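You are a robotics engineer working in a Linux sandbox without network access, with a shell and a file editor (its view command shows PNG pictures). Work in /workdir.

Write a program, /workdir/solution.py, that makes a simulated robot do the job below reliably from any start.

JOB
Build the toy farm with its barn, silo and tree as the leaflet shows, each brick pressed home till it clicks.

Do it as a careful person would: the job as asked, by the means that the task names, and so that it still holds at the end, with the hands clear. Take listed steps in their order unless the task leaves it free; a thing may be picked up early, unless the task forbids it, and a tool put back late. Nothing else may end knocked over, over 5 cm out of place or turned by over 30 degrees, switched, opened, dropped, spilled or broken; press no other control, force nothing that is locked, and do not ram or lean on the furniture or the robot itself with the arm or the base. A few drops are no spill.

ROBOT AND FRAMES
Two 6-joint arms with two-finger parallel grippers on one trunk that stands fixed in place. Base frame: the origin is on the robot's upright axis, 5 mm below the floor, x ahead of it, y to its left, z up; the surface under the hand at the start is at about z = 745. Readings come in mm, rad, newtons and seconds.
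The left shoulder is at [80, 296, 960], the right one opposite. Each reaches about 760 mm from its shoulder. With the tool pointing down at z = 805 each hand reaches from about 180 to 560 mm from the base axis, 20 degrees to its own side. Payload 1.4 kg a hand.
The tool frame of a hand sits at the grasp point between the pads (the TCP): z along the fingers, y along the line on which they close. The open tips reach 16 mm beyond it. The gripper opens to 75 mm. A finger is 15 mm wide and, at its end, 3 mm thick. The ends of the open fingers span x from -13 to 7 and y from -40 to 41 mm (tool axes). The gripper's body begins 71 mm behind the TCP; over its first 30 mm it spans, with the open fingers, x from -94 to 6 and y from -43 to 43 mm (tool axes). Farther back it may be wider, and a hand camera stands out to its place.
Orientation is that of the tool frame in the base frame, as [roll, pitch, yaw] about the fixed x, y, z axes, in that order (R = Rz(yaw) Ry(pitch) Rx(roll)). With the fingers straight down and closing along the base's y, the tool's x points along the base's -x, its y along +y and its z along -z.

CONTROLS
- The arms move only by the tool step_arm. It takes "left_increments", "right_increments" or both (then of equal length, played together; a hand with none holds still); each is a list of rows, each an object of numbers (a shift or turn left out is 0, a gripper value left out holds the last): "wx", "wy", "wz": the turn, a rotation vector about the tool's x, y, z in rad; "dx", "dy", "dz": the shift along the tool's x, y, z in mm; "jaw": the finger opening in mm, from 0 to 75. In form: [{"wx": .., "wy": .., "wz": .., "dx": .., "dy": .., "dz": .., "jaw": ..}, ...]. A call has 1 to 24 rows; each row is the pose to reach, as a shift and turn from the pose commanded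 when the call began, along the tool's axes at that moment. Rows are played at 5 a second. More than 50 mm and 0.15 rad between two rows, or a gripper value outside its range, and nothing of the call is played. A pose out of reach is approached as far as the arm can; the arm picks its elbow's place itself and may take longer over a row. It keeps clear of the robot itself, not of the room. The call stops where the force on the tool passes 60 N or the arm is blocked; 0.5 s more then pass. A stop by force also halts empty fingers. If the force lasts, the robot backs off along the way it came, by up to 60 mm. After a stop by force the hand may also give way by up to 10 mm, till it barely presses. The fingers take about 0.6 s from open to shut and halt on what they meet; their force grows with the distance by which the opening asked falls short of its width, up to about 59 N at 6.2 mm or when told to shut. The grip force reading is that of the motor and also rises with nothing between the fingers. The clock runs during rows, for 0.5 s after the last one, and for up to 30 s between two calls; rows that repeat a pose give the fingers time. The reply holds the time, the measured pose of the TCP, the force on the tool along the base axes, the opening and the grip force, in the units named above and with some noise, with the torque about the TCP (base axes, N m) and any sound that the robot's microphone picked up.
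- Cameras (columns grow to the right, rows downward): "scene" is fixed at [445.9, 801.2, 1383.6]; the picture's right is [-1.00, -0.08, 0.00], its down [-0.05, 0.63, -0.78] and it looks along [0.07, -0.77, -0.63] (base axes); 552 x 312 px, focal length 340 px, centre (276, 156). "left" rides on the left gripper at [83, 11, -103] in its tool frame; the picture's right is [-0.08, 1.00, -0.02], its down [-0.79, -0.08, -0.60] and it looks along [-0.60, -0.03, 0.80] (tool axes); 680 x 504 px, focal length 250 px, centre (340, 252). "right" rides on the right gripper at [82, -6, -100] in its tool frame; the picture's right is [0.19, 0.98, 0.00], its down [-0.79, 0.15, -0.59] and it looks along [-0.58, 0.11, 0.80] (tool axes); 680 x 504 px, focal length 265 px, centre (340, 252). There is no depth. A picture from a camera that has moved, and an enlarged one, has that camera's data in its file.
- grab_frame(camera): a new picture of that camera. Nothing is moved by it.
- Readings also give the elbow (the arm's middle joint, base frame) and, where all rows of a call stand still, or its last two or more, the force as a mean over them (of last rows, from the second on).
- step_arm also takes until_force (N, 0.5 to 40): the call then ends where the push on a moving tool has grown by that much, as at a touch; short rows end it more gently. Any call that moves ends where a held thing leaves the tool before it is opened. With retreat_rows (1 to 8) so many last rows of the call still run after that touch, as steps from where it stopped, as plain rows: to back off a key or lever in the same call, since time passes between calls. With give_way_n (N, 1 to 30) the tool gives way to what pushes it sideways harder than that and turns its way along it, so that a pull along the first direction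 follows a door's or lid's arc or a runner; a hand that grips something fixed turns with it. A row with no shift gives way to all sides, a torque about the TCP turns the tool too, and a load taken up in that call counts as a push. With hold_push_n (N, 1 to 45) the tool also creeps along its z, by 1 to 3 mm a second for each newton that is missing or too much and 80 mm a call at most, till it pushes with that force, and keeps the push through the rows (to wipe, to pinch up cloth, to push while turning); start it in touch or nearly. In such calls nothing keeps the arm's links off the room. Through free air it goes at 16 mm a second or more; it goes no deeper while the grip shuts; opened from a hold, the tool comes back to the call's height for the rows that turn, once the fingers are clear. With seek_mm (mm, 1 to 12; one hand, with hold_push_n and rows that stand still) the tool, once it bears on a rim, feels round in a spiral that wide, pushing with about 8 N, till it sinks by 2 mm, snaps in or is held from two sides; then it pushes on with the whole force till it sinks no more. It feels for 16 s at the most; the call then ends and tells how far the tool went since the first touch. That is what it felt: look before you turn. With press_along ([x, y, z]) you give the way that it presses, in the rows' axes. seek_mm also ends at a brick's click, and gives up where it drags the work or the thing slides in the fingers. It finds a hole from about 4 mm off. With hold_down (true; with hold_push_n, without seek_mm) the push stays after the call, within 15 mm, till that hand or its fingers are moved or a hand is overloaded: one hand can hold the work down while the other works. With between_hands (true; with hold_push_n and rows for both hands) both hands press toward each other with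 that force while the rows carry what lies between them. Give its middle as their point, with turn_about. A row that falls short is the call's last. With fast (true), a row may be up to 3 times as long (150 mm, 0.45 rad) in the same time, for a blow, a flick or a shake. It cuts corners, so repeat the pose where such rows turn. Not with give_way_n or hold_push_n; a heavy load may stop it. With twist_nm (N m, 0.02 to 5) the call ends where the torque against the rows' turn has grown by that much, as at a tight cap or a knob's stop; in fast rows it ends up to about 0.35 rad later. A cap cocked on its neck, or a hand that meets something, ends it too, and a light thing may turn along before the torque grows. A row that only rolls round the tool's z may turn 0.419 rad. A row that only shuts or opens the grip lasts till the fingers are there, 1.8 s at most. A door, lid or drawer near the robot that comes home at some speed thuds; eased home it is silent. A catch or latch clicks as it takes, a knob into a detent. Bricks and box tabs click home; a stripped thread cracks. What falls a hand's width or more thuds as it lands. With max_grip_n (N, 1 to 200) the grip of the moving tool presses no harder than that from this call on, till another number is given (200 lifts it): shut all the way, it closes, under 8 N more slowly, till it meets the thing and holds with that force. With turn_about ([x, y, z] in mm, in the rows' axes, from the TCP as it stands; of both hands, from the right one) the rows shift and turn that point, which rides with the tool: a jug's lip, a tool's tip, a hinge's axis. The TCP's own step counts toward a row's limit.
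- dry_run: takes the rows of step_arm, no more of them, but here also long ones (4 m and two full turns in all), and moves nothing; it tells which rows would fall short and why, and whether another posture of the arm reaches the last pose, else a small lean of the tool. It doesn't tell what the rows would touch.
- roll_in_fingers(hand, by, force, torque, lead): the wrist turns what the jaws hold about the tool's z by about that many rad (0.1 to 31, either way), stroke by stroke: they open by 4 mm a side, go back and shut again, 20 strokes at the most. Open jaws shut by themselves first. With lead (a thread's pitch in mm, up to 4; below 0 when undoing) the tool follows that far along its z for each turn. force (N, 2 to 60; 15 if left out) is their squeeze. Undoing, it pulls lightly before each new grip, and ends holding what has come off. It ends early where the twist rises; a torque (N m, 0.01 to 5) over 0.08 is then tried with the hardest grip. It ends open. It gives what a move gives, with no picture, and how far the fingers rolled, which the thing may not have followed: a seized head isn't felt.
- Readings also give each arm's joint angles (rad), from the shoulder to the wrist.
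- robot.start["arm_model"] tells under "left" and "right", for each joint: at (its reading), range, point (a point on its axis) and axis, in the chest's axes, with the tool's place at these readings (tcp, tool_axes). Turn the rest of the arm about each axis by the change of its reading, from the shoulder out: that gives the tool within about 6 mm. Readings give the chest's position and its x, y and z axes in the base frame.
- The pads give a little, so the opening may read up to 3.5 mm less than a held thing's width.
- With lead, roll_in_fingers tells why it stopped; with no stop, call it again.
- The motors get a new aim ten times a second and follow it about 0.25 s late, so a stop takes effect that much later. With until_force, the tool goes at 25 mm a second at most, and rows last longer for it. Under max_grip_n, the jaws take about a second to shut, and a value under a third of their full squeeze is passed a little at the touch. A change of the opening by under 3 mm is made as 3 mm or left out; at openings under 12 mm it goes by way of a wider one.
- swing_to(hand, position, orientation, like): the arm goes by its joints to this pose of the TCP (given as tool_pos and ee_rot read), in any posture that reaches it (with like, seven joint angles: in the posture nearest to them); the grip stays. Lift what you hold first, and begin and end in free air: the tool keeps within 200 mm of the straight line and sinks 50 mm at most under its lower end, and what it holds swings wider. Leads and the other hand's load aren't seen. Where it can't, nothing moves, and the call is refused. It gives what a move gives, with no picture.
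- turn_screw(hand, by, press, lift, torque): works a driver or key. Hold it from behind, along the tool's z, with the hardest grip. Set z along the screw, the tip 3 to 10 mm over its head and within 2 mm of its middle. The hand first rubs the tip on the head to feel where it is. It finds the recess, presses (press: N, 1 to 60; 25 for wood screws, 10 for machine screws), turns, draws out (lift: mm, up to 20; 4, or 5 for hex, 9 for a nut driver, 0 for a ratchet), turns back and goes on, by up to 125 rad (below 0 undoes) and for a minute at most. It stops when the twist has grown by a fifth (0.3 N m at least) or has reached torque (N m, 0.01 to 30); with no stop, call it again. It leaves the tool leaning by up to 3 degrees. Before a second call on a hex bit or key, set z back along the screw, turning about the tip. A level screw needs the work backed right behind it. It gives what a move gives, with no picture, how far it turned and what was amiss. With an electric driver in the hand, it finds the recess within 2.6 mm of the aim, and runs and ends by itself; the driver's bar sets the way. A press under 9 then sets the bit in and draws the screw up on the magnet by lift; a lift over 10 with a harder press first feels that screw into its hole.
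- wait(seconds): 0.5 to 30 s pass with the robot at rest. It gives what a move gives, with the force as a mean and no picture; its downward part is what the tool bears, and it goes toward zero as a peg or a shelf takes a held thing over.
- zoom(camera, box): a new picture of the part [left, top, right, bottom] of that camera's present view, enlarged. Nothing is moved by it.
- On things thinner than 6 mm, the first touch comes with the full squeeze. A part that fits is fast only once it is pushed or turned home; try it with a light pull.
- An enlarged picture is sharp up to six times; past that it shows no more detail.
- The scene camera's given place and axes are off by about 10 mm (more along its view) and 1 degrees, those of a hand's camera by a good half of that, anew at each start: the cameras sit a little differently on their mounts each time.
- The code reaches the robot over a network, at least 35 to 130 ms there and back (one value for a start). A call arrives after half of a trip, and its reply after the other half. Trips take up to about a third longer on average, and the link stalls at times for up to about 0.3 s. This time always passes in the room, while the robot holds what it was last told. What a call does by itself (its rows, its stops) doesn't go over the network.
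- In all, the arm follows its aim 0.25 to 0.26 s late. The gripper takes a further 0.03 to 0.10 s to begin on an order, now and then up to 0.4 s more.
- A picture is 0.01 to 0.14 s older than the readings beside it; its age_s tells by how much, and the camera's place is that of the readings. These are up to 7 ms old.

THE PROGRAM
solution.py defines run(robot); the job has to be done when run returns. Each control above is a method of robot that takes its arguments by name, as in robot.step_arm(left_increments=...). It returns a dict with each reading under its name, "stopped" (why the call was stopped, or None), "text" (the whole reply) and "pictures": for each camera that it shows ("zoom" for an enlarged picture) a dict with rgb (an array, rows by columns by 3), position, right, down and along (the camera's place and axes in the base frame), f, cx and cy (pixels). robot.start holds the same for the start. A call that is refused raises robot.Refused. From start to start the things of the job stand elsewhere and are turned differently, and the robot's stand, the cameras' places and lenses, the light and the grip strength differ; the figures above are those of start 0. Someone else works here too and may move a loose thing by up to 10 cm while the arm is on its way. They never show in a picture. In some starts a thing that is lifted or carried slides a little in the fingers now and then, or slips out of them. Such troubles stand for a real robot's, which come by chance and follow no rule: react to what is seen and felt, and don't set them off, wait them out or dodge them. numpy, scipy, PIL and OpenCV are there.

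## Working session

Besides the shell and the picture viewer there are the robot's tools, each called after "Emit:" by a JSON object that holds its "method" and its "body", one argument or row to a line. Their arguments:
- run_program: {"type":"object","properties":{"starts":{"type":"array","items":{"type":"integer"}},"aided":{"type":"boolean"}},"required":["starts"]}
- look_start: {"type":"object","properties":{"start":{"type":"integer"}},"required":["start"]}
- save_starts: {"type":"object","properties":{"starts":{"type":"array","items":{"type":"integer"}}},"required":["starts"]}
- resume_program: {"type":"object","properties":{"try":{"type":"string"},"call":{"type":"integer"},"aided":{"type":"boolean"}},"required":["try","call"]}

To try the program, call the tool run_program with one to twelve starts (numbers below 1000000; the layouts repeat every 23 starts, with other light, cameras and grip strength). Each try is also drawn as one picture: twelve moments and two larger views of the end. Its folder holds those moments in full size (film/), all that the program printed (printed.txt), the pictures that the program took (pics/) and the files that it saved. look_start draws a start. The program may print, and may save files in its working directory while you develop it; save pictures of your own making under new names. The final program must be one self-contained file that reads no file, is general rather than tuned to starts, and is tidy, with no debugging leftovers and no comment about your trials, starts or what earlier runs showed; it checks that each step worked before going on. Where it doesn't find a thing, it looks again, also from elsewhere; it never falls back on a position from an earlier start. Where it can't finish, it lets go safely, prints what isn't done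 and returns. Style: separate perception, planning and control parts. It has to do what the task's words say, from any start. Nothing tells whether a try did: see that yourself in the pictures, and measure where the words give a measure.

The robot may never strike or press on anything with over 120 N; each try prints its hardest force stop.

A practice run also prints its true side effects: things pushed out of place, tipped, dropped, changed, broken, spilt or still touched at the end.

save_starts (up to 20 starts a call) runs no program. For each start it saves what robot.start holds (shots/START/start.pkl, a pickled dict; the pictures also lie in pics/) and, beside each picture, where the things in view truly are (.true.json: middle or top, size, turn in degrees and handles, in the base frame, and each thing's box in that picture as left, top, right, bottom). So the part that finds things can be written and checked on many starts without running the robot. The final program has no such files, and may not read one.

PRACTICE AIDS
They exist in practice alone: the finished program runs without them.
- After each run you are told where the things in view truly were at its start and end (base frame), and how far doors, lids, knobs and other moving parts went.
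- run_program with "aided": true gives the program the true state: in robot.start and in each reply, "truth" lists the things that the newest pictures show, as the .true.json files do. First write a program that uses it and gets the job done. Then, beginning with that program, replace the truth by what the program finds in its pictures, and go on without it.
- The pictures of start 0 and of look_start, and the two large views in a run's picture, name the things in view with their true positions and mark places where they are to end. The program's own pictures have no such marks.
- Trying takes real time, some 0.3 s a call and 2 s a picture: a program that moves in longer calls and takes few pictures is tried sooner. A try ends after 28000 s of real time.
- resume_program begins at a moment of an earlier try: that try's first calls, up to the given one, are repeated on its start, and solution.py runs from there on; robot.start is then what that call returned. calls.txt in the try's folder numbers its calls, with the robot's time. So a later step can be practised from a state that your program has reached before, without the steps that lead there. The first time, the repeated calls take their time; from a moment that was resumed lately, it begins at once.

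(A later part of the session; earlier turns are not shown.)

```bash
cd /workdir && sed -n 960,1440p solution.py
```

```text
    for merit, frame in sorted(tries, key=lambda entry: -entry[0]):
        if len(kept) < count and all(norm(pose_gap(frame, other) / LOOSE) > 0.55 for _, other in kept):
            kept.append((merit, frame))
    return kept


def find_fallen(view, likeness, shape, pixel, levels, shown, unrest):
    """The pose of a shape that fits the patch of its colour at a pixel, or None.

    It may rest on any of the levels. `shown` tells which points other things do not hide, and
    `unrest` by how many mm a pose floats over them or cuts into them.
    """
    model, centre = MODELS[shape], pose(None, UP * shape.top / 2)
    ground = view.on_level(pixel[None], min(levels))[0]
    sight, rough = unit(ground - view.eye), view.shrunk(0.8 / view.pixels_per_mm(ground))
    likeness = cv2.resize(likeness, rough.clear.shape[::-1], interpolation=cv2.INTER_AREA)
    rough.field *= (4 * cv2.dilate(likeness, np.ones((5, 5))) - 1).clip(0, 1)[..., None]

    def inside(place):
        return likeness[rough.region(apply(place, shape.outline)) & (rough.clear > 0)]

    def filled(place):
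        return (inside(place) - 0.5).clip(-0.25, 0.25).sum() / (rough.pixels_per_mm(ground) * 1.4 * shape.radius) ** 2

    def coarse(frame, reach=2):
        edges = edges_from(rough, model, frame @ inverse(centre))
        place, merit = slide_to_edges(rough, edges[edges[:, 6] == 0], frame @ inverse(centre), reach)
        return merit + filled(place), place @ centre

    def fine(frame):
        place = refit(view, model, frame @ inverse(centre), LOOSE, 2, (0,), (0,), shown).place
        edges, pixels, normals = view.trace(edges_from(view, model, place, shown), place)
        lengths = norm(np.cross(edges[:, 3:6], sight @ place[:3, :3]))
        evidence = lengths @ (view.agreement(edges, pixels, normals) - 0.35) / (5 * shape.radius)
        return evidence + filled(place) - 0.03 * max(unrest(place) - 2, 0), place @ centre

    def around(frame, step):
        turns = [frame @ pose(rotation(axis * step * DEG)) for axis in np.vstack([np.eye(3), -np.eye(3)])]
        return turns + [shifted(frame, sight * depth) for depth in (-step, step)]

    tries = []
    for level, turn in itertools.product(levels, attitudes(shape)):
        under = ((centre[:3, 3] - shape.outline) @ turn[2]).max()
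        tries.append(coarse(pose(turn, view.on_level(pixel[None], level + under)[0]), 0.6 * shape.radius))
    for step, count in ((8, 40), (5, 30), (3, 30)):
        tries = [distinct([entry] + [coarse(frame) for frame in around(entry[1], step)], 1)[0] for entry in distinct(tries, count)]
    spins = np.arange(0, 90, 18 if shape is ROUND else 90) * DEG
    alike = [pose(rotation([flip, 0, 0]) @ rotation(UP * spin)) for flip in (0, np.pi) for spin in spins]
    tries = [fine(frame @ turn) for _, frame in distinct(tries, 20) for turn in alike]
    for _ in range(2):
        tries += [fine(frame) for _, best in distinct(tries, 3) for frame in around(best, 12) + list(best @ alike)]
    place = distinct(tries, 1)[0][1] @ inverse(centre)
    edges = edges_from(view, model, place, shown)
    fit = rate(view, edges, place)
    in_view = fit.share * len(edges) / len(edges_from(view, model, place))
    return place if fit.outline > 0.6 and in_view > 0.6 and np.mean(inside(place) > 0.5) > 0.75 and unrest(place) < 5 else None


# ======================================================================================
# Perception: where the hands truly are
# ======================================================================================

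# What an arm's readings miss, a row each: the pose of its foot, the zeros of its joints,
# their backlash, their sag, and the pose of the hand. First as expected, then its spread.
USUAL_ERRORS = np.array([[0, 0, 0, 0, -14, 0], [0, 3, -3, 0, 0, 0], [2.1, 0.5, 0, 0, 0.7, 0.5],
                         [0, 6, 5, 8, 11, 0], [0] * 6]) / 1000
ERROR_SPREAD = np.array([[15, 10, 4, 0.006, 0.008, 0], [0.012, 0.009, 0.009, 0.05, 0.05, 0.05], [0.0006] * 6,
                         [0, 0.004, 0.006, 0.006, 0.006, 0], [1, 1, 1.5, 0.007, 0.007, 0.01]])
# The foot's error shows as turns of the joints, which grow no larger than this as the arm stretches.
LARGEST_FOOT_TURN = 0.15
# However the hand is turned, in this posture its TCP lies within a few mm of where it is read.
MID_REACH, MID_REACH_SPREAD = np.array([0, 0.45, 1.65, 1.0, 1.55, 0]), 3.0
USUAL_TABLE = 745.0
# How sure a sighting is of a thing's place, of its lean and of its heading.
PLATE_NOISE = np.array([0.6] * 3 + [0.003] * 4)
PIECE_NOISE = np.array([np.inf, np.inf, 1.5] + [np.inf] * 4)


class Calibration:
    """Turns an arm's joint readings into the true grip frame, and back."""

    def __init__(self, linkage):
        self.linkage, self.errors = linkage, USUAL_ERRORS.copy()

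    def true_angles(self, angles, errors=None):
        """How far the joints are really turned at some readings, apart from backlash."""
        foot, zeros, _, sag, _ = self.errors if errors is None else errors
        turns = np.linalg.inv(self.linkage.levers(angles, self.linkage.foot)) @ foot
        angles = angles + zeros + turns / np.maximum(1, np.abs(turns).max(-1, keepdims=True) / LARGEST_FOOT_TURN)
        return angles + sag * self.linkage.loads(angles)

    def grip(self, angles, slack=0.0, errors=None):
        """`slack` tells for each joint, from -1 to 1, which way it last turned."""
        _, _, backlash, _, hand = self.errors if errors is None else errors
        return self.linkage.forward(self.true_angles(angles, errors) - backlash * slack) @ twist_pose(hand)

    def reach(self, grips):
        """Rough readings for grip frames, and about how many mm of reach each has to spare."""
        true, spare = self.linkage.backward(grips @ inverse(twist_pose(self.errors[4])))
        angles = true - self.errors[1]
        return angles, np.minimum(spare, self.linkage.leeway(angles))

    def angles(self, grips, present=None, slack=None):
        """The readings for grip frames. From present readings, backlash is taken up too."""
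        _, zeros, backlash, _, _ = self.errors
        angles = rough = self.reach(grips)[0]
        for _ in range(8):
            angles = angles + rough + zeros - self.true_angles(angles)
        if present is not None:
            wanted = ((angles - present + backlash * slack) / 0.001).clip(-1, 1) ** 3
            angles = angles + backlash * (slack * (1 - np.abs(wanted)) + wanted)
        return angles

    def levers(self, angles):
        """How the true grip frame moves for each joint: a column of shift and turn per rad, in base axes."""
        here, *moved = self.grip(angles + 1e-5 * np.eye(7, 6, -1))
        return np.array([pose_gap(here, grip) for grip in moved]).T / 1e-5


class Surveyor:
    """Learns the arms' errors from sightings of things that lie level on the table.

    A stay is a time during which the base plate is not moved, so that all its sightings must agree.
    """

    def __init__(self, calibrations):
        self.calibrations, self.base = calibrations, flat_pose(0, 0, USUAL_TABLE, -np.pi / 2)
        self.start_afresh()

    def start_afresh(self):
        self.sightings, self.cost, self.stay = [], 0.0, 0
        self.plate_at_rest = self.surprised = False
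        self._adopt(np.zeros(len(self.calibrations) * ERROR_SPREAD.size))

    def plate_may_have_moved(self, by=0.0):
        self.plate_at_rest, self.base = False, shifted(self.base, by)

    def add_plate(self, arm, seen):
        """Takes in the plate's pose as seen from an arm's grip frame. Tells whether it could be believed."""
        if not (self.plate_at_rest and any(self._add(arm, seen, self.stay, doubt * PLATE_NOISE) for doubt in (1, 2))):
            self.surprised |= self.plate_at_rest
            if not any(self._add(arm, seen, self.stay + 1, doubt * PLATE_NOISE) for doubt in (1, 3)):
                return False
            self.stay, self.plate_at_rest = self.stay + 1, True
        place = arm.grip @ seen
        self.base = flat_pose(*place[:2, 3], self.base[2, 3], yaw_of(place))
        return True

    def add_piece(self, arm, seen):
        self._add(arm, seen, 0, PIECE_NOISE)

    @staticmethod
    def _errors(deviations):
        return USUAL_ERRORS + ERROR_SPREAD * deviations.reshape(-1, *ERROR_SPREAD.shape)

    def _adopt(self, deviations):
        self.deviations = deviations
        for calibration, errors in zip(self.calibrations, self._errors(deviations)):
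            calibration.errors = errors

    def _add(self, arm, seen, stay, noise):
        """Fits the errors to all sightings and a new one, and keeps it unless it disagrees with them."""
        sightings = self.sightings + [(arm.calibration, arm.angles - arm.flex, arm.slack, seen, stay, noise)]
        owners, angles, slacks, seens, stays, noises = map(np.array, zip(*sightings))
        together = stays[:, None] == stays

        def compare(deviations):
            places, oddities = seens.copy(), [deviations]
            for calibration, errors in zip(self.calibrations, self._errors(deviations)):
                own = owners == calibration
                grips = calibration.grip(np.vstack([MID_REACH, angles[own]]), np.vstack([np.zeros(6), slacks[own]]), errors)
                places[own] = grips[1:] @ seens[own]
                oddities.append(((grips[0] - calibration.linkage.forward(MID_REACH)) @ TO_TOOL)[:3, 3] / MID_REACH_SPREAD)
            found = np.c_[places[:, :3, 3], places[:, :2, 2], places[:, :2, 0]]
            agreed = together @ found / together.sum(1)[:, None]
            agreed[:, 2:5] = np.average(found[:, 2], weights=noises[:, 2] ** -2), 0, 0
            return np.concatenate([*(found - agreed) / noises, *oddities]), agreed[0, 2]

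        fit = least_squares(lambda deviations: compare(deviations)[0], self.deviations, method="lm", ftol=1e-3)
        if fit.cost > self.cost + 15:
            return False
        self.sightings, self.cost = sightings, fit.cost
        self.base = raised(self.base, compare(fit.x)[1] - self.base[2, 3])
        self._adopt(fit.x)
        return True


# ======================================================================================
# Perception: what lies where
# ======================================================================================


@dataclass(eq=False)
class Piece:
    """A loose piece, where it was last seen, and how light it looked against the table each time.

    A stray is one that does not stand upright on the table.
    """
    kind: str
    place: np.ndarray
    lightness: list
    confirmed: bool = False
    stray: bool = False

    @property
    def shape(self):
        return SHAPES[self.kind]

    @property
    def middle(self):
        return apply(self.place, UP * self.shape.height / 2)


def looks(kind):
    """White and grey rounds can only be told apart side by side."""
    return "white round" if kind == "grey round" else kind


def lightness_of(top, sides, table):
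    return np.log((top + 5).sum() * (sides + 5).sum() ** 2) / 3 - np.log((table + 5).sum())


def name_piece(shape, colours):
    """The kind that a form and its colours make, or None if the set has no such piece."""
    top, sides, table = (colour + 5 for colour in colours)
    red, green, blue = np.log(top * sides) / 2
    warmth, table_warmth = red - blue, np.log(table[0] / table[2])
    if shape is ROUND:
        brown = lightness_of(*colours) + 0.1 * table_warmth - warmth < -0.68
        return "blue round" if warmth < -0.2 else "brown round" if brown else "white round"
    if shape is SQUARE:
        return "green brick" if green > red else "yellow brick" if green - blue > red - green else None
    kind, right = {WALL: ("red brick", red - green > 0.25), BEAM: ("green beam", green > red),
                   SLOPE: ("grey slope", -0.2 < red - green < 0.4), LOFT: ("white plate", warmth < 0.6),
                   TILE: ("white tile", top.min() > table.min() * 1.2 and warmth < 0.6)}[shape]
    return kind if right else None


class Ear:
    """Counts the joints between pieces that have yet to click. A click closes one, and a pop opens one again."""

    def __init__(self):
        self.open_joints, self.clicked = 0, False

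    def count(self, change):
        self.open_joints = max(0, self.open_joints + change)

    def note(self, sound):
        self.count(1 if sound == "pop" else -1)
        self.clicked |= sound == "click"

    def listen(self, text):
        for sound in re.findall(r"\b(click|pop)\b", text.lower()):
            self.note(sound)


class Scene:
    """The base plate with what is built on it, the loose pieces, and where pieces went missing or a hand had trouble."""

    def __init__(self, calibrations):
        self.surveyor = Surveyor(calibrations)
        self.pieces, self.lost_at, self.mishaps, self.last_piece = [], [], [], None
        self.base, self.ground = None, np.empty((0, 2))
        self.tones, self.table_colour = {looks(kind): [] for kind in SHAPES}, np.full(3, 128.0)
        self.set_built([])

    @property
    def table(self):
        return self.surveyor.base[2, 3]

    @property
    def to_build(self):
        return [step for step in DESIGN if step not in self.built]

    def set_built(self, steps):
        parts = [(step.shape, step.seat) for step in steps]
        self.built, self.farm = steps, Model([(BASE, pose())] + parts)
        self.buildings = Model(parts) if parts else None

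    def unbuild_last(self, offset):
        """Counts the last piece as a loose one again; it lies at an offset from its seat, or is lost."""
        piece, seat = self.last_piece, self.base @ self.built[-1].seat
        self.set_built(self.built[:-1])
        piece.place, piece.stray = seat if offset is None else seat @ offset, True
        self.pieces.append(piece)
        if offset is None:
            self.forget(piece)

    def sight_built(self, view, step):
        """The pose of a piece of the farm in its seat's frame, or None, in a view in which the plate has been found."""
        others = Model([(BASE, pose())] + [(other.shape, other.seat) for other in self.built if other is not step])

        def shown(points):
            return ~others.hides(*(apply(inverse(self.base), part) for part in (points, view.eye)))

        fit = refit(view, MODELS[step.shape], self.base @ step.seat, [0.3, 0.3, 3, DEG, DEG, DEG], 6, shown=shown)
        return inverse(self.base @ step.seat) @ fit.place if fit.score > 0.4 else None

    def behind_farm(self, points, eye, studs=True):
        return self.farm.hides(*(apply(inverse(self.base), part) for part in (points, eye)), studs, slack=-0.7)

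    def shown_in(self, view):
        return lambda points: ~self.behind_farm(points, view.eye)

    def stock(self, kind):
        """The known pieces that look like a kind, and how many more they are than the design still needs."""
        pieces = [piece for piece in self.pieces if piece.kind == looks(kind)]
        return pieces, len(pieces) - sum(looks(step.kind) == looks(kind) for step in self.to_build)

    def missing(self):
        return [kind for kind in self.tones if self.stock(kind)[1] < 0]

    def candidates(self, kind):
        """The pieces of a kind. White and grey differ little, so the darkest pale round counts as the grey one."""
        pieces = sorted(self.stock(kind)[0], key=lambda piece: np.mean(piece.lightness))
        return {"grey round": pieces[:1], "white round": pieces[1:]}.get(kind, pieces)

    def sight_base(self, arm, view, learn=True, guess=None):
        """Looks for the base plate in a view, first where it was. Tells whether it was found."""
        fit = None
        if self.base is not None:
            guess = self.surveyor.base if guess is None else guess
            fit = refit(view, self.farm, guess, FREE, 5, (0,), (0,))
            if fit.score < 0.8:
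                wider = refit(view, self.farm, guess, FREE, 9, np.arange(-6, 7, 1.5) * DEG, (0, -5, 5))
                fit = max(fit, wider, key=lambda option: option.score)
            fit = on_right_studs(view, self.farm, fit)
        if fit is None or fit.studs < 0.45 or fit.outline < 0.45 or fit.share < 0.12:
            fit = find_base(view, self.farm, self.surveyor.base)
        if fit is None:
            return False
        seen = inverse(arm.grip) @ fit.place
        if learn and not self.surveyor.add_plate(arm, seen):
            return False
        view.camera = arm.grip @ arm.mount
        self.base = arm.grip @ seen
        return True

    def sight_load(self, arm, view):
        """Finds how the piece sits in the fingers, then leaves it and the hand out of the view."""
        load, shape = arm.load, arm.load.piece.shape
        fit = find_held(view, shape, arm.grip, arm.opening, load.in_hand, self.shown_in(view))
        if fit.score > 0.35:
            load.in_hand = inverse(arm.grip) @ fit.place
        view.cover(apply(arm.carried, shape.outline))
        view.cover_hand(arm.grip, arm.opening)
        return fit.score > 0.35

    def sight_piece(self, arm, view, piece):
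        """Finds a known piece in a close view, and learns from its height. Tells whether it is there."""
        if piece.stray and self.behind_farm(apply(piece.place, piece.shape.skin), view.eye).mean() > 0.7:
            return True
        spread, turns = (AS_IT_LAY, (0,)) if piece.stray else (NEAR_TABLE, SMALL_TURNS)
        fit = refit(view, MODELS[piece.shape], piece.place, spread, 6, turns, shown=self.shown_in(view))
        if max(fit.score, fit.outline * piece.stray - 0.1) < 0.4:
            self.forget(piece)
            return False
        seen = inverse(arm.grip) @ fit.place
        if not piece.stray:
            self.surveyor.add_piece(arm, seen)
        piece.place = arm.grip @ seen
        return True

    def sight_pieces(self, view):
        """Brings the list of the pieces that stand on the table up to date with a view."""
        view = view.without([apply(self.base @ seat, shape.outline) for shape, seat in self.farm.parts])
        unseen = list(self.pieces)
        for shape, fit in find_shapes(view, self.table):
            colours = colours_of(view, shape, fit.place)
            kind = name_piece(shape, colours)
            near = [piece for piece in unseen if norm(piece.middle[:2] - fit.place[:2, 3]) < 20]
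            unseen = [piece for piece in unseen if piece not in near]
            if not kind or not in_full_view(view, shape, fit.place) or any(piece.stray for piece in near):
                continue
            found = next((piece for piece in near if piece.kind == kind), None)
            if not found:
                found = Piece(kind, fit.place, [])
                self.pieces = [piece for piece in self.pieces if piece not in near] + [found]
            found.place = fit.place
            found.lightness.append(lightness_of(*colours))
            self.tones[kind] = self.tones[kind][-10:] + list(tone(np.array(colours[:2])) - tone(colours[2]))
        for piece in unseen:
            if in_full_view(view, piece.shape, piece.place):
                fit = refit(view, MODELS[piece.shape], piece.place, AS_IT_LAY if piece.stray else ON_TABLE, 8)
                if convincing(piece.shape, fit) or fit.outline > (0.6 if piece.stray else 0.8):
                    piece.place = fit.place
                else:
                    self.forget(piece)

    def likeness(self, view, kind):
        """For each pixel, from 0 to 1, how much more it looks like a kind of piece than like what should be there."""
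        clear = view.clear > 0
        plate = view.region(apply(self.base, BASE.outline), 1) & clear
        table = np.median(view.image[clear & ~plate], 0) if (clear & ~plate).mean() > 0.1 else self.table_colour
        tones = tone(view.image) - tone(table)
        strange = tone_gap(tones, tone(np.outer((1, 0.8, 0.64), table)) - tone(table))
        things = [(step.kind, self.base @ step.seat) for step in self.built] + [(piece.kind, piece.place) for piece in self.pieces]
        regions = [(view.region(apply(place, SHAPES[name].outline), 1), self.tones[looks(name)]) for name, place in things]
        for region, samples in regions + ([(plate, [np.median(tones[plate], 0)])] if plate.any() else []):
            strange[region] = np.minimum(strange[region], tone_gap(tones[region], samples))
        self.table_colour = table
        return (clear * strange / (strange + tone_gap(tones, self.tones[kind]) + 1e-6)).astype(np.float32)

    def leads(self, view, kind):
        """The points of the table in front of which a view shows the likeliest patches of a kind's colour."""
        scale = view.pixels_per_mm(view.on_level(np.array([view.clear.shape[::-1]]) / 2, self.table)[0])
        points = view.on_level(patches(self.likeness(view, kind), SHAPES[kind], scale), self.table)
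        steep = norm(points[:, :2] - view.eye[:2]) < 1.6 * (view.eye[2] - self.table)
        return points[steep & (inside_by(self.ground, points) > -150)][:2]

    def sight_stray(self, view, kind, point):
        """Looks for a piece that lies in any way, on the table or on the farm, in the line of sight to a point."""
        shape, pixel = SHAPES[kind], view.project(point)
        tops = [(apply(self.base @ seat, UP * part.top), part.radius + 15) for part, seat in self.farm.parts]
        levels = {round(top[2]) for top, reach in tops if norm(view.on_level(pixel[None], top[2] + 10) - top - 10 * UP) < reach}

        def unrest(place):
            points = apply(place, np.vstack([shape.skin, shape.studs]))
            over = min(points[:, 2].min() - self.table, self.farm.distance(apply(inverse(self.base), points)).min())
            return max(-over, min(over, abs(self.clearance(points, np.full(len(points), -2)))))

        place = find_fallen(view, self.likeness(view, kind), shape, pixel, [self.table, *levels], self.shown_in(view), unrest)
        if place is not None:
            stray = lean_of(place) > 3 * DEG or place[2, 3] > self.table + 3
            self.pieces.append(Piece(kind, place, [lightness_of(*colours_of(view, shape, place))], stray=stray))

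    def forget(self, piece):
        self.pieces.remove(piece)
        self.lost_at.append(piece.middle)

    def mark_ground(self):
        """Remembers that the table reaches at least as far as the things that lie on it."""
        feet = [apply(piece.place, piece.shape.corners) for piece in self.pieces] + [apply(self.base, BASE.corners)]
        points = np.vstack([self.ground] + [foot[:, :2] for foot in feet])
        self.ground = points[ConvexHull(points).vertices]

    def clearance(self, points, margins, ignore=()):
        """By how much the points keep more than their margins from the farm and the loose pieces, up to 20 mm."""
        least = 20.0
        things = [(MODELS[piece.shape], piece.place, 2.0) for piece in self.pieces if piece not in ignore]
        farm = self.buildings if BASE in ignore else self.farm
        if self.base is not None and farm:
            things.append((farm, self.base, 0.0))
        for model, place, doubt in things:
            local = apply(inverse(place), points)
            near = np.maximum(model.low - local, local - model.high).max(1) - margins - doubt < least
            if near.any():
                least = min(least, (model.distance(local[near]) - margins[near]).min() - doubt)
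        return least


# ======================================================================================
# Control
# ======================================================================================

JOINT_STIFFNESS = np.array([80e3, 80e3, 80e3, 10e3, 10e3, 10e3])
# The links bend too, which the readings do not show.
LINK_STIFFNESS = np.array([1000e3, 1000e3, 770e3, 260e3, 100e3, 100e3])
LONGEST_LEAD = 0.225
JOINT_FRICTION = np.array([4.5, 17, 6.5, 6.5, 6, 7]) / 1000
FINE_JOINTS = [1, 3, 4, 5]
SHOULDER = np.eye(6)[1]
WRIST_LEVERS = np.array([0, 0, 0, 260, 195])
READING_NOISE = np.array([0.15] * 3 + [1.5e-3] * 3 + [0.7e-3] * 6)
ROW_SHIFT, ROW_TURN, CALL_ROWS = 48.0, 0.145, 24
FULLY_OPEN = 75.0


class Setback(Exception):
    """A step did not work, but may be tried again."""


class BaseMoved(Setback):
    def __init__(self):
        super().__init__("the base plate is not where it was")


class Defeat(Exception):
    """The job cannot be finished."""
```

```bash
cd /workdir && sed -n 1440,1900p solution.py
```

```text
@dataclass
class Load:
    """A piece between the fingers, the grasp that took it, its pose in the grip frame, and the step it is for."""
    piece: Piece
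    grasp: "Grasp"
    in_hand: np.ndarray
    step: Step = None
    tries: int = 0
    on_studs: bool = False


class Arm:
    """One arm with its hand and camera.

    The joints are springs with friction, so each is sent past its goal by the friction that
    the readings have shown, and by the bend that a wanted force needs.
    """

    def __init__(self, robot, side, ear):
        self.robot, self.side, self.ear = robot, side, ear
        self.linkage = Linkage(robot.start, side)
        self.calibration = Calibration(self.linkage)
        self.friction = JOINT_FRICTION.copy()
        self.droop, self.slack, self.flex = np.zeros((3, 6))
        self.angles = self.load = None
        self._read(robot.start)
        self.aim = self.goal = self.angles
        self.lens = robot.start["pictures"][side]
        camera = pose(np.stack([self.lens[axis] for axis in ("right", "down", "along")], 1), self.lens["position"])
        self.mount = twist_pose(pose_twist(inverse(self.linkage.forward(self.angles)) @ camera))

    @property
    def grip(self):
        return self.calibration.grip(self.angles - self.flex, self.slack)

    @property
    def carried(self):
        """The pose of the piece in the hand."""
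        return self.grip @ self.load.in_hand

    @property
    def empty(self):
        return self.opening < 2.5

    def _call(self, control, **arguments):
        try:
            reply = getattr(self.robot, control)(**arguments)
        except self.robot.Refused as refusal:
            raise Setback(f"the {self.side} arm was refused: {refusal}") from refusal
        self.ear.listen(reply["text"])
        return reply

    def _read(self, reply):
        def reading(name):
            return np.array(reply[f"{self.side}_{name}"], float)

        coarse = reading("joint angles")[JOINTS]
        grip = pose(Rotation.from_euler("xyz", reading("ee_rot")).as_matrix(), reading("tool_pos")) @ inverse(TO_TOOL)
        levers = np.vstack([self.linkage.levers(coarse), np.eye(6)]) / READING_NOISE[:, None]
        missed = np.r_[pose_gap(self.linkage.forward(coarse), grip), np.zeros(6)] / READING_NOISE
        angles = coarse + np.linalg.lstsq(levers, missed, rcond=None)[0]
        if self.angles is not None:
            self.slack = (self.slack + (angles - self.angles) / 0.002).clip(-1, 1)
        self.angles, self.opening, self.force = angles, float(reading("opening")), reading("ft_force")

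    def relax(self):
        """Makes the pose in which the arm stands its commanded pose."""
        self.aim, self.flex = self.angles - self.flex + self.droop, np.zeros(6)
        tool = self.linkage.forward(self.aim) @ TO_TOOL
        for _ in range(3):
            reply = self._call("swing_to", hand=self.side, position=tool[:3, 3].tolist(),
                               orientation=Rotation.from_matrix(tool[:3, :3]).as_euler("xyz").tolist())
            self._read(reply)
            if not reply["stopped"]:
                break

    def _in_rows(self, start, end):
        """The way between two sets of angles, in steps that each fit into a row."""
        for count in itertools.count(2):
            path = np.linspace(start, end, count)
            tools = self.linkage.forward(path) @ TO_TOOL
            gaps = np.array([pose_gap(*pair) for pair in zip(tools, tools[1:])])
            if norm(gaps[:, :3]).max() < ROW_SHIFT and norm(gaps[:, 3:]).max() < ROW_TURN:
                return list(path[1:])

    def _play(self, aims, jaw=None, jaw_row=0):
        """Sends the joints through a list of commanded angles."""
        path = [self.aim]
        for aim in self.linkage.within_limits(aims):
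            path += self._in_rows(path[-1], aim)
        for first in range(0, len(path) - 1, CALL_ROWS):
            part = np.array(path[first:first + CALL_ROWS + 1])
            origin, *tools = self.linkage.forward(part) @ TO_TOOL
            rows = [dict(zip(("dx", "dy", "dz", "wx", "wy", "wz"), pose_twist(inverse(origin) @ tool).tolist()))
                    for tool in tools]
            if jaw is not None:
                rows[jaw_row]["jaw"] = float(jaw)
            reply = self._call("step_arm", **{f"{self.side}_increments": rows})
            self._read(reply)
            self.aim = part[-1]
            if reply["stopped"] or "out of reach" in reply["text"]:
                self.relax()
                raise Setback(f"the {self.side} arm did not get there: {reply['stopped'] or 'out of reach'}")

    def follow(self, path, jaw=None, decided=False):
        """Moves through joint angles in free air, and learns from how the joints come to rest."""
        steps = np.diff(np.vstack([self.angles, path]), axis=0)
        senses = np.sign(steps) if decided else (steps / 0.002).clip(-1, 1)
        before, self.goal = self.angles, path[-1]
        self._play(path + self.droop + self.friction * senses, jaw)
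        sense = np.where(decided & (senses[-1] == 0), np.sign(self.angles - before), senses[-1])
        telling = (np.abs(sense) == 1) & ((self.angles - before) * sense > 0.002)
        surprise = telling * (self.aim - self.angles - self.droop - self.friction * sense).clip(-0.008, 0.008)
        self.droop = self.droop + 0.25 * surprise
        self.friction = (self.friction + 0.12 * surprise * sense).clip(0.5 * JOINT_FRICTION, 2 * JOINT_FRICTION)

    def line_to(self, grip, stride=15.0):
        """Joint angles along the straight way to a grip frame, slowing toward its end."""
        start = self.grip
        gap = pose_gap(start, grip)
        count = int(max(norm(gap[:3]) / stride, norm(gap[3:]) / 0.1)) + 1
        shares = 1 - np.linspace(1, 0, count + 1)[1:] ** 1.4
        grips = [pose(rotation(gap[3:] * share) @ start[:3, :3], start[:3, 3] + gap[:3] * share) for share in shares]
        return self.calibration.angles(np.array(grips), self.angles, self.slack)

    def move(self, grip, jaw=None):
        self.follow(self.line_to(grip), jaw)

    def settle(self, grip, level, upright, tries=6):
        """Moves until the readings are within so many mm of a grip frame, sideways and in height."""
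        for _ in range(tries):
            gap = pose_gap(self.grip, grip)
            if norm(gap[:2]) < level and abs(gap[2]) < upright and norm(gap[3:]) < level * DEG:
                break
            self.move(grip)

    def _effects(self, point):
        """For each joint, how a point of the hand shifts and how the hand's heading turns, per rad."""
        levers = self.calibration.levers(self.angles)
        return np.c_[levers[:3].T + np.cross(levers[3:].T, self.grip[:3, :3] @ point), levers[5]]

    def _to_land(self, grip, point):
        """The turns of the shoulder and the wrist that bring a point of the hand, and its heading, to a grip frame."""
        wanted = np.r_[apply(grip, point) - apply(self.grip, point), pose_gap(self.grip, grip)[5]]
        turns = np.zeros(6)
        turns[FINE_JOINTS] = np.linalg.solve(self._effects(point)[FINE_JOINTS].T, wanted)
        return turns

    def slant(self, point):
        """How a point of the hand moves for each mm that the shoulder lowers it."""
        shift = SHOULDER @ self._effects(point)[:, :3]
        return shift / -shift[2]

    def line_up(self, grip, point, radius, within, tries=12):
        """Trims the wrist till the shoulder alone can land a load of some radius. Tells whether it already could.

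        A joint that is left alone is held by its friction, so this is finer than any move of the whole arm.
        """
        urge = np.zeros(6)
        for count in range(tries):
            turns, before = self._to_land(grip, point), self.angles
            amiss = np.abs(turns) * np.r_[WRIST_LEVERS, radius] > within + 0.02 * count
            if not amiss.any():
                break
            self.follow([before + (turns + urge * np.sign(turns)) * amiss], decided=True)
            urge = (urge + 0.0015) * amiss * (np.abs(self.angles - before) < 0.0006)
        return count == 0

    def land(self, grip, point, force):
        """Lowers the hand onto what lies at a grip frame, and leans on it lightly. The wrist stays still if it can."""
        wrist = self._to_land(grip, point)
        wrist = wrist * (np.abs(wrist) * np.r_[WRIST_LEVERS, 0] > 0.6)
        turns = np.array([wrist + self._to_land(raised(grip, -depth), point) * SHOULDER for depth in (2.5, 4, 4, 4, 4)])
        torques = np.outer((0, 0, 0.4, 1, 1), self._torques(self.angles, apply(self.grip, point), force))
        self._lean(self.angles + turns, np.sign(turns), torques)

    def hop(self, height):
        """Lifts the hand a little by the shoulder alone."""
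        self.follow([self.angles + self._to_land(raised(self.grip, height), np.zeros(3)) * SHOULDER])

    def _torques(self, angles, point, force):
        """The joints' torques that press down at a point with a force, or with as much as they can."""
        torques = -self.linkage.levers(self.calibration.true_angles(angles), point)[2]
        return torques * min(force, LONGEST_LEAD / np.abs(torques / JOINT_STIFFNESS).max())

    def _lean(self, path, senses, torques):
        flexes = torques / LINK_STIFFNESS
        self.flex = flexes[-1]
        self._play(path + self.droop + self.friction * senses + flexes + torques / JOINT_STIFFNESS)

    def push(self, grips, forces, point):
        """Goes through grip frames and presses down with a force in each, at a point of the grip frame."""
        path = self.calibration.angles(np.array(grips), self.angles - self.flex, self.slack)
        torques = np.array([self._torques(angles, apply(grip, point), force)
                            for angles, grip, force in zip(path, grips, forces)])
        steps = np.diff(np.vstack([self.angles, path + torques / LINK_STIFFNESS]), axis=0)
        self._lean(path, (steps / 0.002).clip(-1, 1), torques)

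    def _gently_to(self, aim):
        """Commanded angles that change the push by a few newtons a row."""
        return np.linspace(self.aim, aim, int(np.abs(aim - self.aim).max() / 0.03) + 2)[1:]

    def _at_rest(self):
        return self.angles - self.flex + self.droop - 0.5 * self.friction * (self.flex / 0.002).clip(-1, 1)

    def ease(self, jaw=None):
        """Takes all push off the joints, and sets the fingers."""
        rest, self.flex = self._at_rest(), np.zeros(6)
        self._play(self._gently_to(rest), jaw)

    def release(self, jaw, point):
        """Opens the fingers just as the push at a point fades, so that they never pull at what they have pressed on."""
        free = self.angles - self.flex
        torques = self._torques(free, apply(self.grip, point), 7) * self.flex.any()
        flex = torques / LINK_STIFFNESS
        light = free + self.droop + flex + torques / JOINT_STIFFNESS - self.friction * (flex / 0.002).clip(-1, 1)
        rest, self.flex = self._at_rest(), np.zeros(6)
        self._play([*self._gently_to(light), light, rest], jaw, -1)

    def set_fingers(self, jaw):
        self._play([self.aim], jaw)

    def frame_around(self, points, border=14):
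        """The part of the camera's picture that holds the points."""
        local = apply(inverse(self.grip @ self.mount), points)
        size = np.array(self.lens["rgb"].shape[1::-1])
        pixels = local[:, :2] / local[:, 2:].clip(20) * self.lens["f"] + [self.lens["cx"], self.lens["cy"]]
        low, high = (pixels.min(0) - border).clip(0, size), (pixels.max(0) + border).clip(0, size)
        half = size / 2 * np.clip(((high - low) / size).max(), 0.27, 0.8)
        middle = ((low + high) / 2).clip(half, size - half)
        return np.r_[middle - half, middle + half]

    def take_picture(self, box):
        picture = self._call("zoom", camera=self.side, box=[float(edge) for edge in box])["pictures"]["zoom"]
        return View(picture, self.grip @ self.mount)

    def look(self, points=None, box=None):
        """A view of some points, or of a part of the camera's picture, with the hand and its load left out."""
        view = self.take_picture(self.frame_around(points) if box is None else box)
        view.cover_hand(self.grip, self.opening)
        if self.load:
            view.cover(apply(self.carried, self.load.piece.shape.outline), 4)
        return view

    def find_mount(self):
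        """Works out from the sight of the open fingers where the camera really sits on the hand, and tells if it could."""
        self.ease(FULLY_OPEN)
        view = self.take_picture(self.frame_around(apply(self.grip, [[0, -75, -8], [0, 75, -8]])))
        view.camera = inverse(TO_TOOL) @ self.mount
        fit = find_fingers(view, self.opening)
        if fit.outline < 0.65:
            return False
        self.mount = inverse(fit.place) @ view.camera
        return True


# ======================================================================================
# Planning
# ======================================================================================

LEAST_SPARE = 8.0
EASY_SWING = 0.95
HOPELESS = 7.5
GRASP_TILTS = np.array([8, 0, 16, -10, 24, 32, 39]) * DEG
ROLL_TILTS = np.linspace(-48, 48, 13) * DEG
ROLLED_HANDS = np.array([hand_pose((0, 0, 0), 0, tilt) for tilt in np.arange(-180, 180, 3) * DEG])
STEEPEST_PRESS = 25 * DEG
HOVER = 42.0
SEAT_HOVER = 30.0
FINGER_ROOM = 18.0
TIGHT_ROOM = 8.0
EASY_REACH = 490.0
BETWEEN_ARMS = np.array([390.0, 0.0])
DRAG_HOVER = 25.0
HOOK = np.array([3.0, 0.0, 6.0])
STUD_GRIP = 3 * PITCH + 2 * STUD_RADIUS


@dataclass(eq=False)
class Grasp:
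    """The grip frame in a piece's frame, the width between the fingers, and the piece's pose on a spot when put down."""
    grip: np.ndarray
    width: float
    tilt: float
    cost: float
    rest: np.ndarray
    room: float = FINGER_ROOM

    def opening(self, room=None):
        return min(self.width + (room or self.room), FULLY_OPEN)

    def fits(self, opening):
        return -3.5 < opening - self.width < 1.5

    @property
    def hover(self):
        """From how high above the grasp the camera sees the piece steeply enough."""
        return HOVER + max(0.0, self.tilt / DEG - 20) * 1.5

    @property
    def grips_at_rest(self):
        """The grip frames that a spot has to allow: to put the piece down, and to roll it on if it is not upright yet."""
        grip = self.rest @ self.grip
        tilt = np.clip(np.arcsin(grip[0, 2]), -GRASP_TILTS[-2], GRASP_TILTS[-2])
        return [grip, hand_pose(UP * 12, 0, -tilt)][:1 + (lean_of(self.rest) > 60 * DEG)]


def grasps_of(shape):
    """All the ways to take an upright piece by two of its sides."""
    grasps = []
    turn = {"round": 15, "slope": 180}.get(shape.form, 90)
    depths = [(11.0, 0.0), (8.0, 1.0)] if shape.height > PLATE_HEIGHT else [(4.6, 0.0)]
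    for heading, tilt, (depth, cost) in itertools.product(np.arange(0, 360, turn) * DEG, GRASP_TILTS, depths):
        width = 2 * shape.half[int(abs(np.cos(heading)) > 0.7)]
        if width > FULLY_OPEN - 10 or (shape is ROUND and cost):
            continue
        along = (depth / 2) * np.tan(tilt) * (tilt > 0) - depth / 6
        tip = direction(heading) * along + UP * (shape.height - depth + FINGER_FRONT * abs(np.sin(tilt)))
        tip[0] -= 2.0 * (shape is SLOPE)
        cost += ((tilt - GRASP_TILTS[0]) / (14 * DEG)) ** 2 + 1.5 * (width > 50)
        grasps.append(Grasp(hand_pose(tip, heading, tilt), width, tilt, cost, pose()))
    return grasps


GRASPS = {shape: grasps_of(shape) for shape in set(SHAPES.values())}


def best_rest(arm, shape, grip, opening):
    """The cost of what is left to do once a gripped piece is let go on the table in the best pose, and that pose."""
    hand, rests = hand_points(opening, arm.mount), ROLLED_HANDS @ inverse(grip)
    centres = rests @ np.r_[shape.centre, 1]
    floors = (rests[:, 2, :3] @ shape.outline.T).min(1) + rests[:, 2, 3]
    # Once it is let go, the piece topples for as long as its centre sinks.
    ends = starts = np.arange(len(rests))
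    for _ in range(len(rests) // 4):
        choices = ends[:, None] + [0, -1, 1]
        ends = choices[starts, np.take(centres[:, 2] - floors, choices, mode="wrap").argmin(1)]
    rolls_left = np.searchsorted((-0.9, 0.5), -np.take(rests[:, 2, 2], ends, mode="wrap"))
    costs = sum(3 * np.roll(rolls_left, by) for by in (-3, -1, 1, 3)) + 6 * np.arccos(rests[:, 2, 2].clip(-1, 1))
    costs += 0.03 * np.abs(ends - starts)
    costs[(ROLLED_HANDS[:, 2, :3] @ hand.T - 2 * hand_margins(hand)).min(1) < floors - 1] = np.inf
    best = costs.argmin()
    return costs[best], shifted(rests[best], -np.r_[centres[best, :2], floors[best]])


def righting_grasps(arm, piece):
    """Ways to take a piece however it lies, and to roll it toward upright about the line between the fingers."""
    shape, axes = piece.shape, piece.place[:3, :3].T
    outline, centre = apply(piece.place, shape.outline), apply(piece.place, UP * shape.top / 2)
    core = apply(piece.place, shape.centre * [2, 1, 1])
    closings = list(zip(axes, [*2 * shape.half, shape.top]))
    if shape is ROUND:
        level = unit(np.cross(axes[2], UP + 0.01))
        closings[:2] = [(rotation(axes[2] * spin) @ level, 2 * shape.radius) for spin in np.arange(0, 180, 30) * DEG]
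    grasps = []
    for (axis, width), sense in itertools.product(closings, (1, -1)):
        if abs(axis[2]) > 0.6 or width > FULLY_OPEN - 10:
            continue
        up = unit(UP - axis * axis[2])
        frame = pose(np.stack([np.cross(sense * axis, up), sense * axis, up], 1), core + axis * (axis @ (centre - core)))
        low = apply(inverse(frame), outline).min(0)
        holds = [(0, 6), (0, 1), (0, -2.5)] if shape.height > PLATE_HEIGHT else [(0, 6), (-0.6, 6), (0.6, 6)]
        for tilt, (ahead, depth) in itertools.product(ROLL_TILTS, holds[:1] if shape is ROUND and abs(axes[2, 2]) < 0.7 else holds):
            tip = np.array([ahead * low[0] + max(depth, 1) * np.sin(tilt), 0, -depth * np.cos(tilt)])
            tip[2] = max(tip[2], low[2] + 1.8 + FINGER_FRONT * abs(np.sin(tilt)))
            grip = inverse(piece.place) @ frame @ hand_pose(tip, 0, tilt)
            cost, rest = best_rest(arm, shape, grip, width + FINGER_ROOM)
            cost += 2 * tilt ** 2 + 6 * abs(axis[2]) + abs(ahead) + (6 - depth) ** 2 / 16
            grasps += [Grasp(grip, width, tilt, cost, rest), Grasp(grip, width, tilt, cost + 6, rest, TIGHT_ROOM)]
    return [grasp for grasp in grasps if np.isfinite(grasp.cost)]


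def reach_cost(arm, grips, lift=0.0, opening=FULLY_OPEN):
    """How awkward grip frames are for an arm, also when lifted; infinite where it can't or shouldn't go."""
    cost = 0.0
    for frames in (grips, raised(grips, lift))[:1 + bool(np.any(lift))]:
        angles, spare = arm.calibration.reach(frames)
        room = body_room(np.array([frames, arm.linkage.forward(angles)]), opening, arm.mount, arm.linkage.foot).min(0)
        strain = (20 / spare.clip(1)) ** 2 + (40 / room.clip(1)) ** 2
        cost = np.maximum(cost, np.where(np.minimum(spare, room) < LEAST_SPARE, np.inf, strain))
    return cost + 0.15 * angles[..., 5] ** 2 + ((angles[..., 0] - EASY_SWING).clip(0) / 0.1) ** 2


def hand_margins(points):
    """The room to keep around points of the grip frame; their places are less sure the farther they are from the tips."""
    return 0.7 + 0.04 * norm(points[:, [0, 2]])


def hand_clearance(scene, arm, grips, opening, load=None, ignore=()):
    """The room that the hand, with the outline of its load, has in the tightest of some grip frames."""
    points = hand_points(opening, arm.mount)
    points = points if load is None else np.vstack([points, load])
    margins = np.tile(hand_margins(points), len(grips))
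    points = np.vstack([apply(grip, points) for grip in grips])
    if (points[:, 2] - 2 * margins).min() < scene.table - 5:
        return -1.0
    return scene.clearance(points, margins, ignore)


def crowding_cost(scene, arm, grip, openings, ignore=()):
    """How tight it is for the hand to come straight down to a grip frame; infinite if it would touch."""
    grips = [raised(grip, height) for height in (0, 6, 14, 28)]
    room = min(hand_clearance(scene, arm, grips, opening, ignore=ignore) for opening in openings)
    return 4 / (room + 1) + mishap_cost(scene, grip) if room > 0 else np.inf


def mishap_cost(scene, grip):
    """Makes a new try differ from those that failed."""
    gaps = [pose_gap(grip, mishap) for mishap in scene.mishaps]
    return sum(3 * np.exp(-(norm(gap[:2]) / 40) ** 2 - (norm(gap[3:]) / (25 * DEG)) ** 2) for gap in gaps)


def sight_cost(scene, arm, shape, place, grasp):
    """How much of a grasped piece the farm hides from the hand's camera; infinite if the robot's shelf hides it."""
    eye, points = (place @ grasp.grip @ arm.mount)[:3, 3], apply(raised(place, STUD_HEIGHT), shape.skin * [0.9, 0.9, 1])
    share = scene.behind_farm(points, eye, studs=False).mean()
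    return np.inf if behind_shelf(points, eye).any() else 8 * share ** 2 / (1.01 - share)


def route(scene, arm, goal, opening):
    """Joint angles that take the hand to a grip frame: up, across no higher than needed, and down."""
    load = arm.load and apply(arm.load.in_hand, arm.load.piece.shape.skin)
    start, end = arm.angles, arm.calibration.angles(goal)
    count = int(max(np.abs(end - start).max() / 0.1, norm(goal[:3, 3] - arm.grip[:3, 3]) / 32)) + 2
    shares = np.linspace(0, 1, count + 1)
    shares = 0.6 * shares + 0.2 * (1 - np.cos(np.pi * shares))
    across = arm.calibration.grip(start + shares[:, None] * (end - start))
    heights = across[[0, -1], 2, 3]
    for level in heights.max() + np.array([0, 12, 25, 45, 70, 100, 140]):
        across[:, 2, 3] = level
        up, down = (np.linspace(0, height - level, int(np.ceil((level - height) / 25)) + 1) for height in heights)
        grips = [raised(across[0], z) for z in up[-2::-1]] + list(across[1:]) + [raised(across[-1], z) for z in down[1:]]
        path = arm.calibration.angles(np.array(grips))
        ends = arm.calibration.angles(across)
        swept = arm.calibration.grip(np.linspace(ends[:-1], ends[1:], 3, endpoint=False).reshape(-1, 6))
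        room = min(hand_clearance(scene, arm, swept, opening, load), body_room(swept, opening, arm.mount, arm.linkage.foot).min())
        if room > min(9, norm(goal[:2, 3] - arm.grip[:2, 3]) / 10):
            break
    return path


def vantage(scene, arm, point, height, turn=0.0, tilt=10 * DEG):
    """A grip frame from which the camera sees a point clear of the fingers, as like the one asked for as can be."""
    away = point - arm.linkage.foot
    options = sorted(itertools.product(np.arange(-90, 91, 15) * DEG, np.arange(-20, 46, 5) * DEG),
                     key=lambda option: abs(option[0] - turn) + 2 * abs(option[1] - tilt))
    for turn, tilt in options:
        heading = np.arctan2(away[1], away[0]) + turn
        camera = point + height * (UP - direction(heading) * np.tan(tilt + 16 * DEG))
        grip = hand_pose(camera, heading, tilt) @ pose(None, -arm.mount[:3, 3])
        if camera[0] > SHELF_HALF[0] and np.isfinite(reach_cost(arm, grip)):
            if hand_clearance(scene, arm, [grip], FULLY_OPEN) > 10:
                return grip
    return None


def seats_of(step):
    """A step's seat, in each turn that leaves the piece looking the same."""
    return [step.seat @ flat_pose(0, 0, 0, yaw) for yaw in np.arange(0, 6.2, step.shape.period)]
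```

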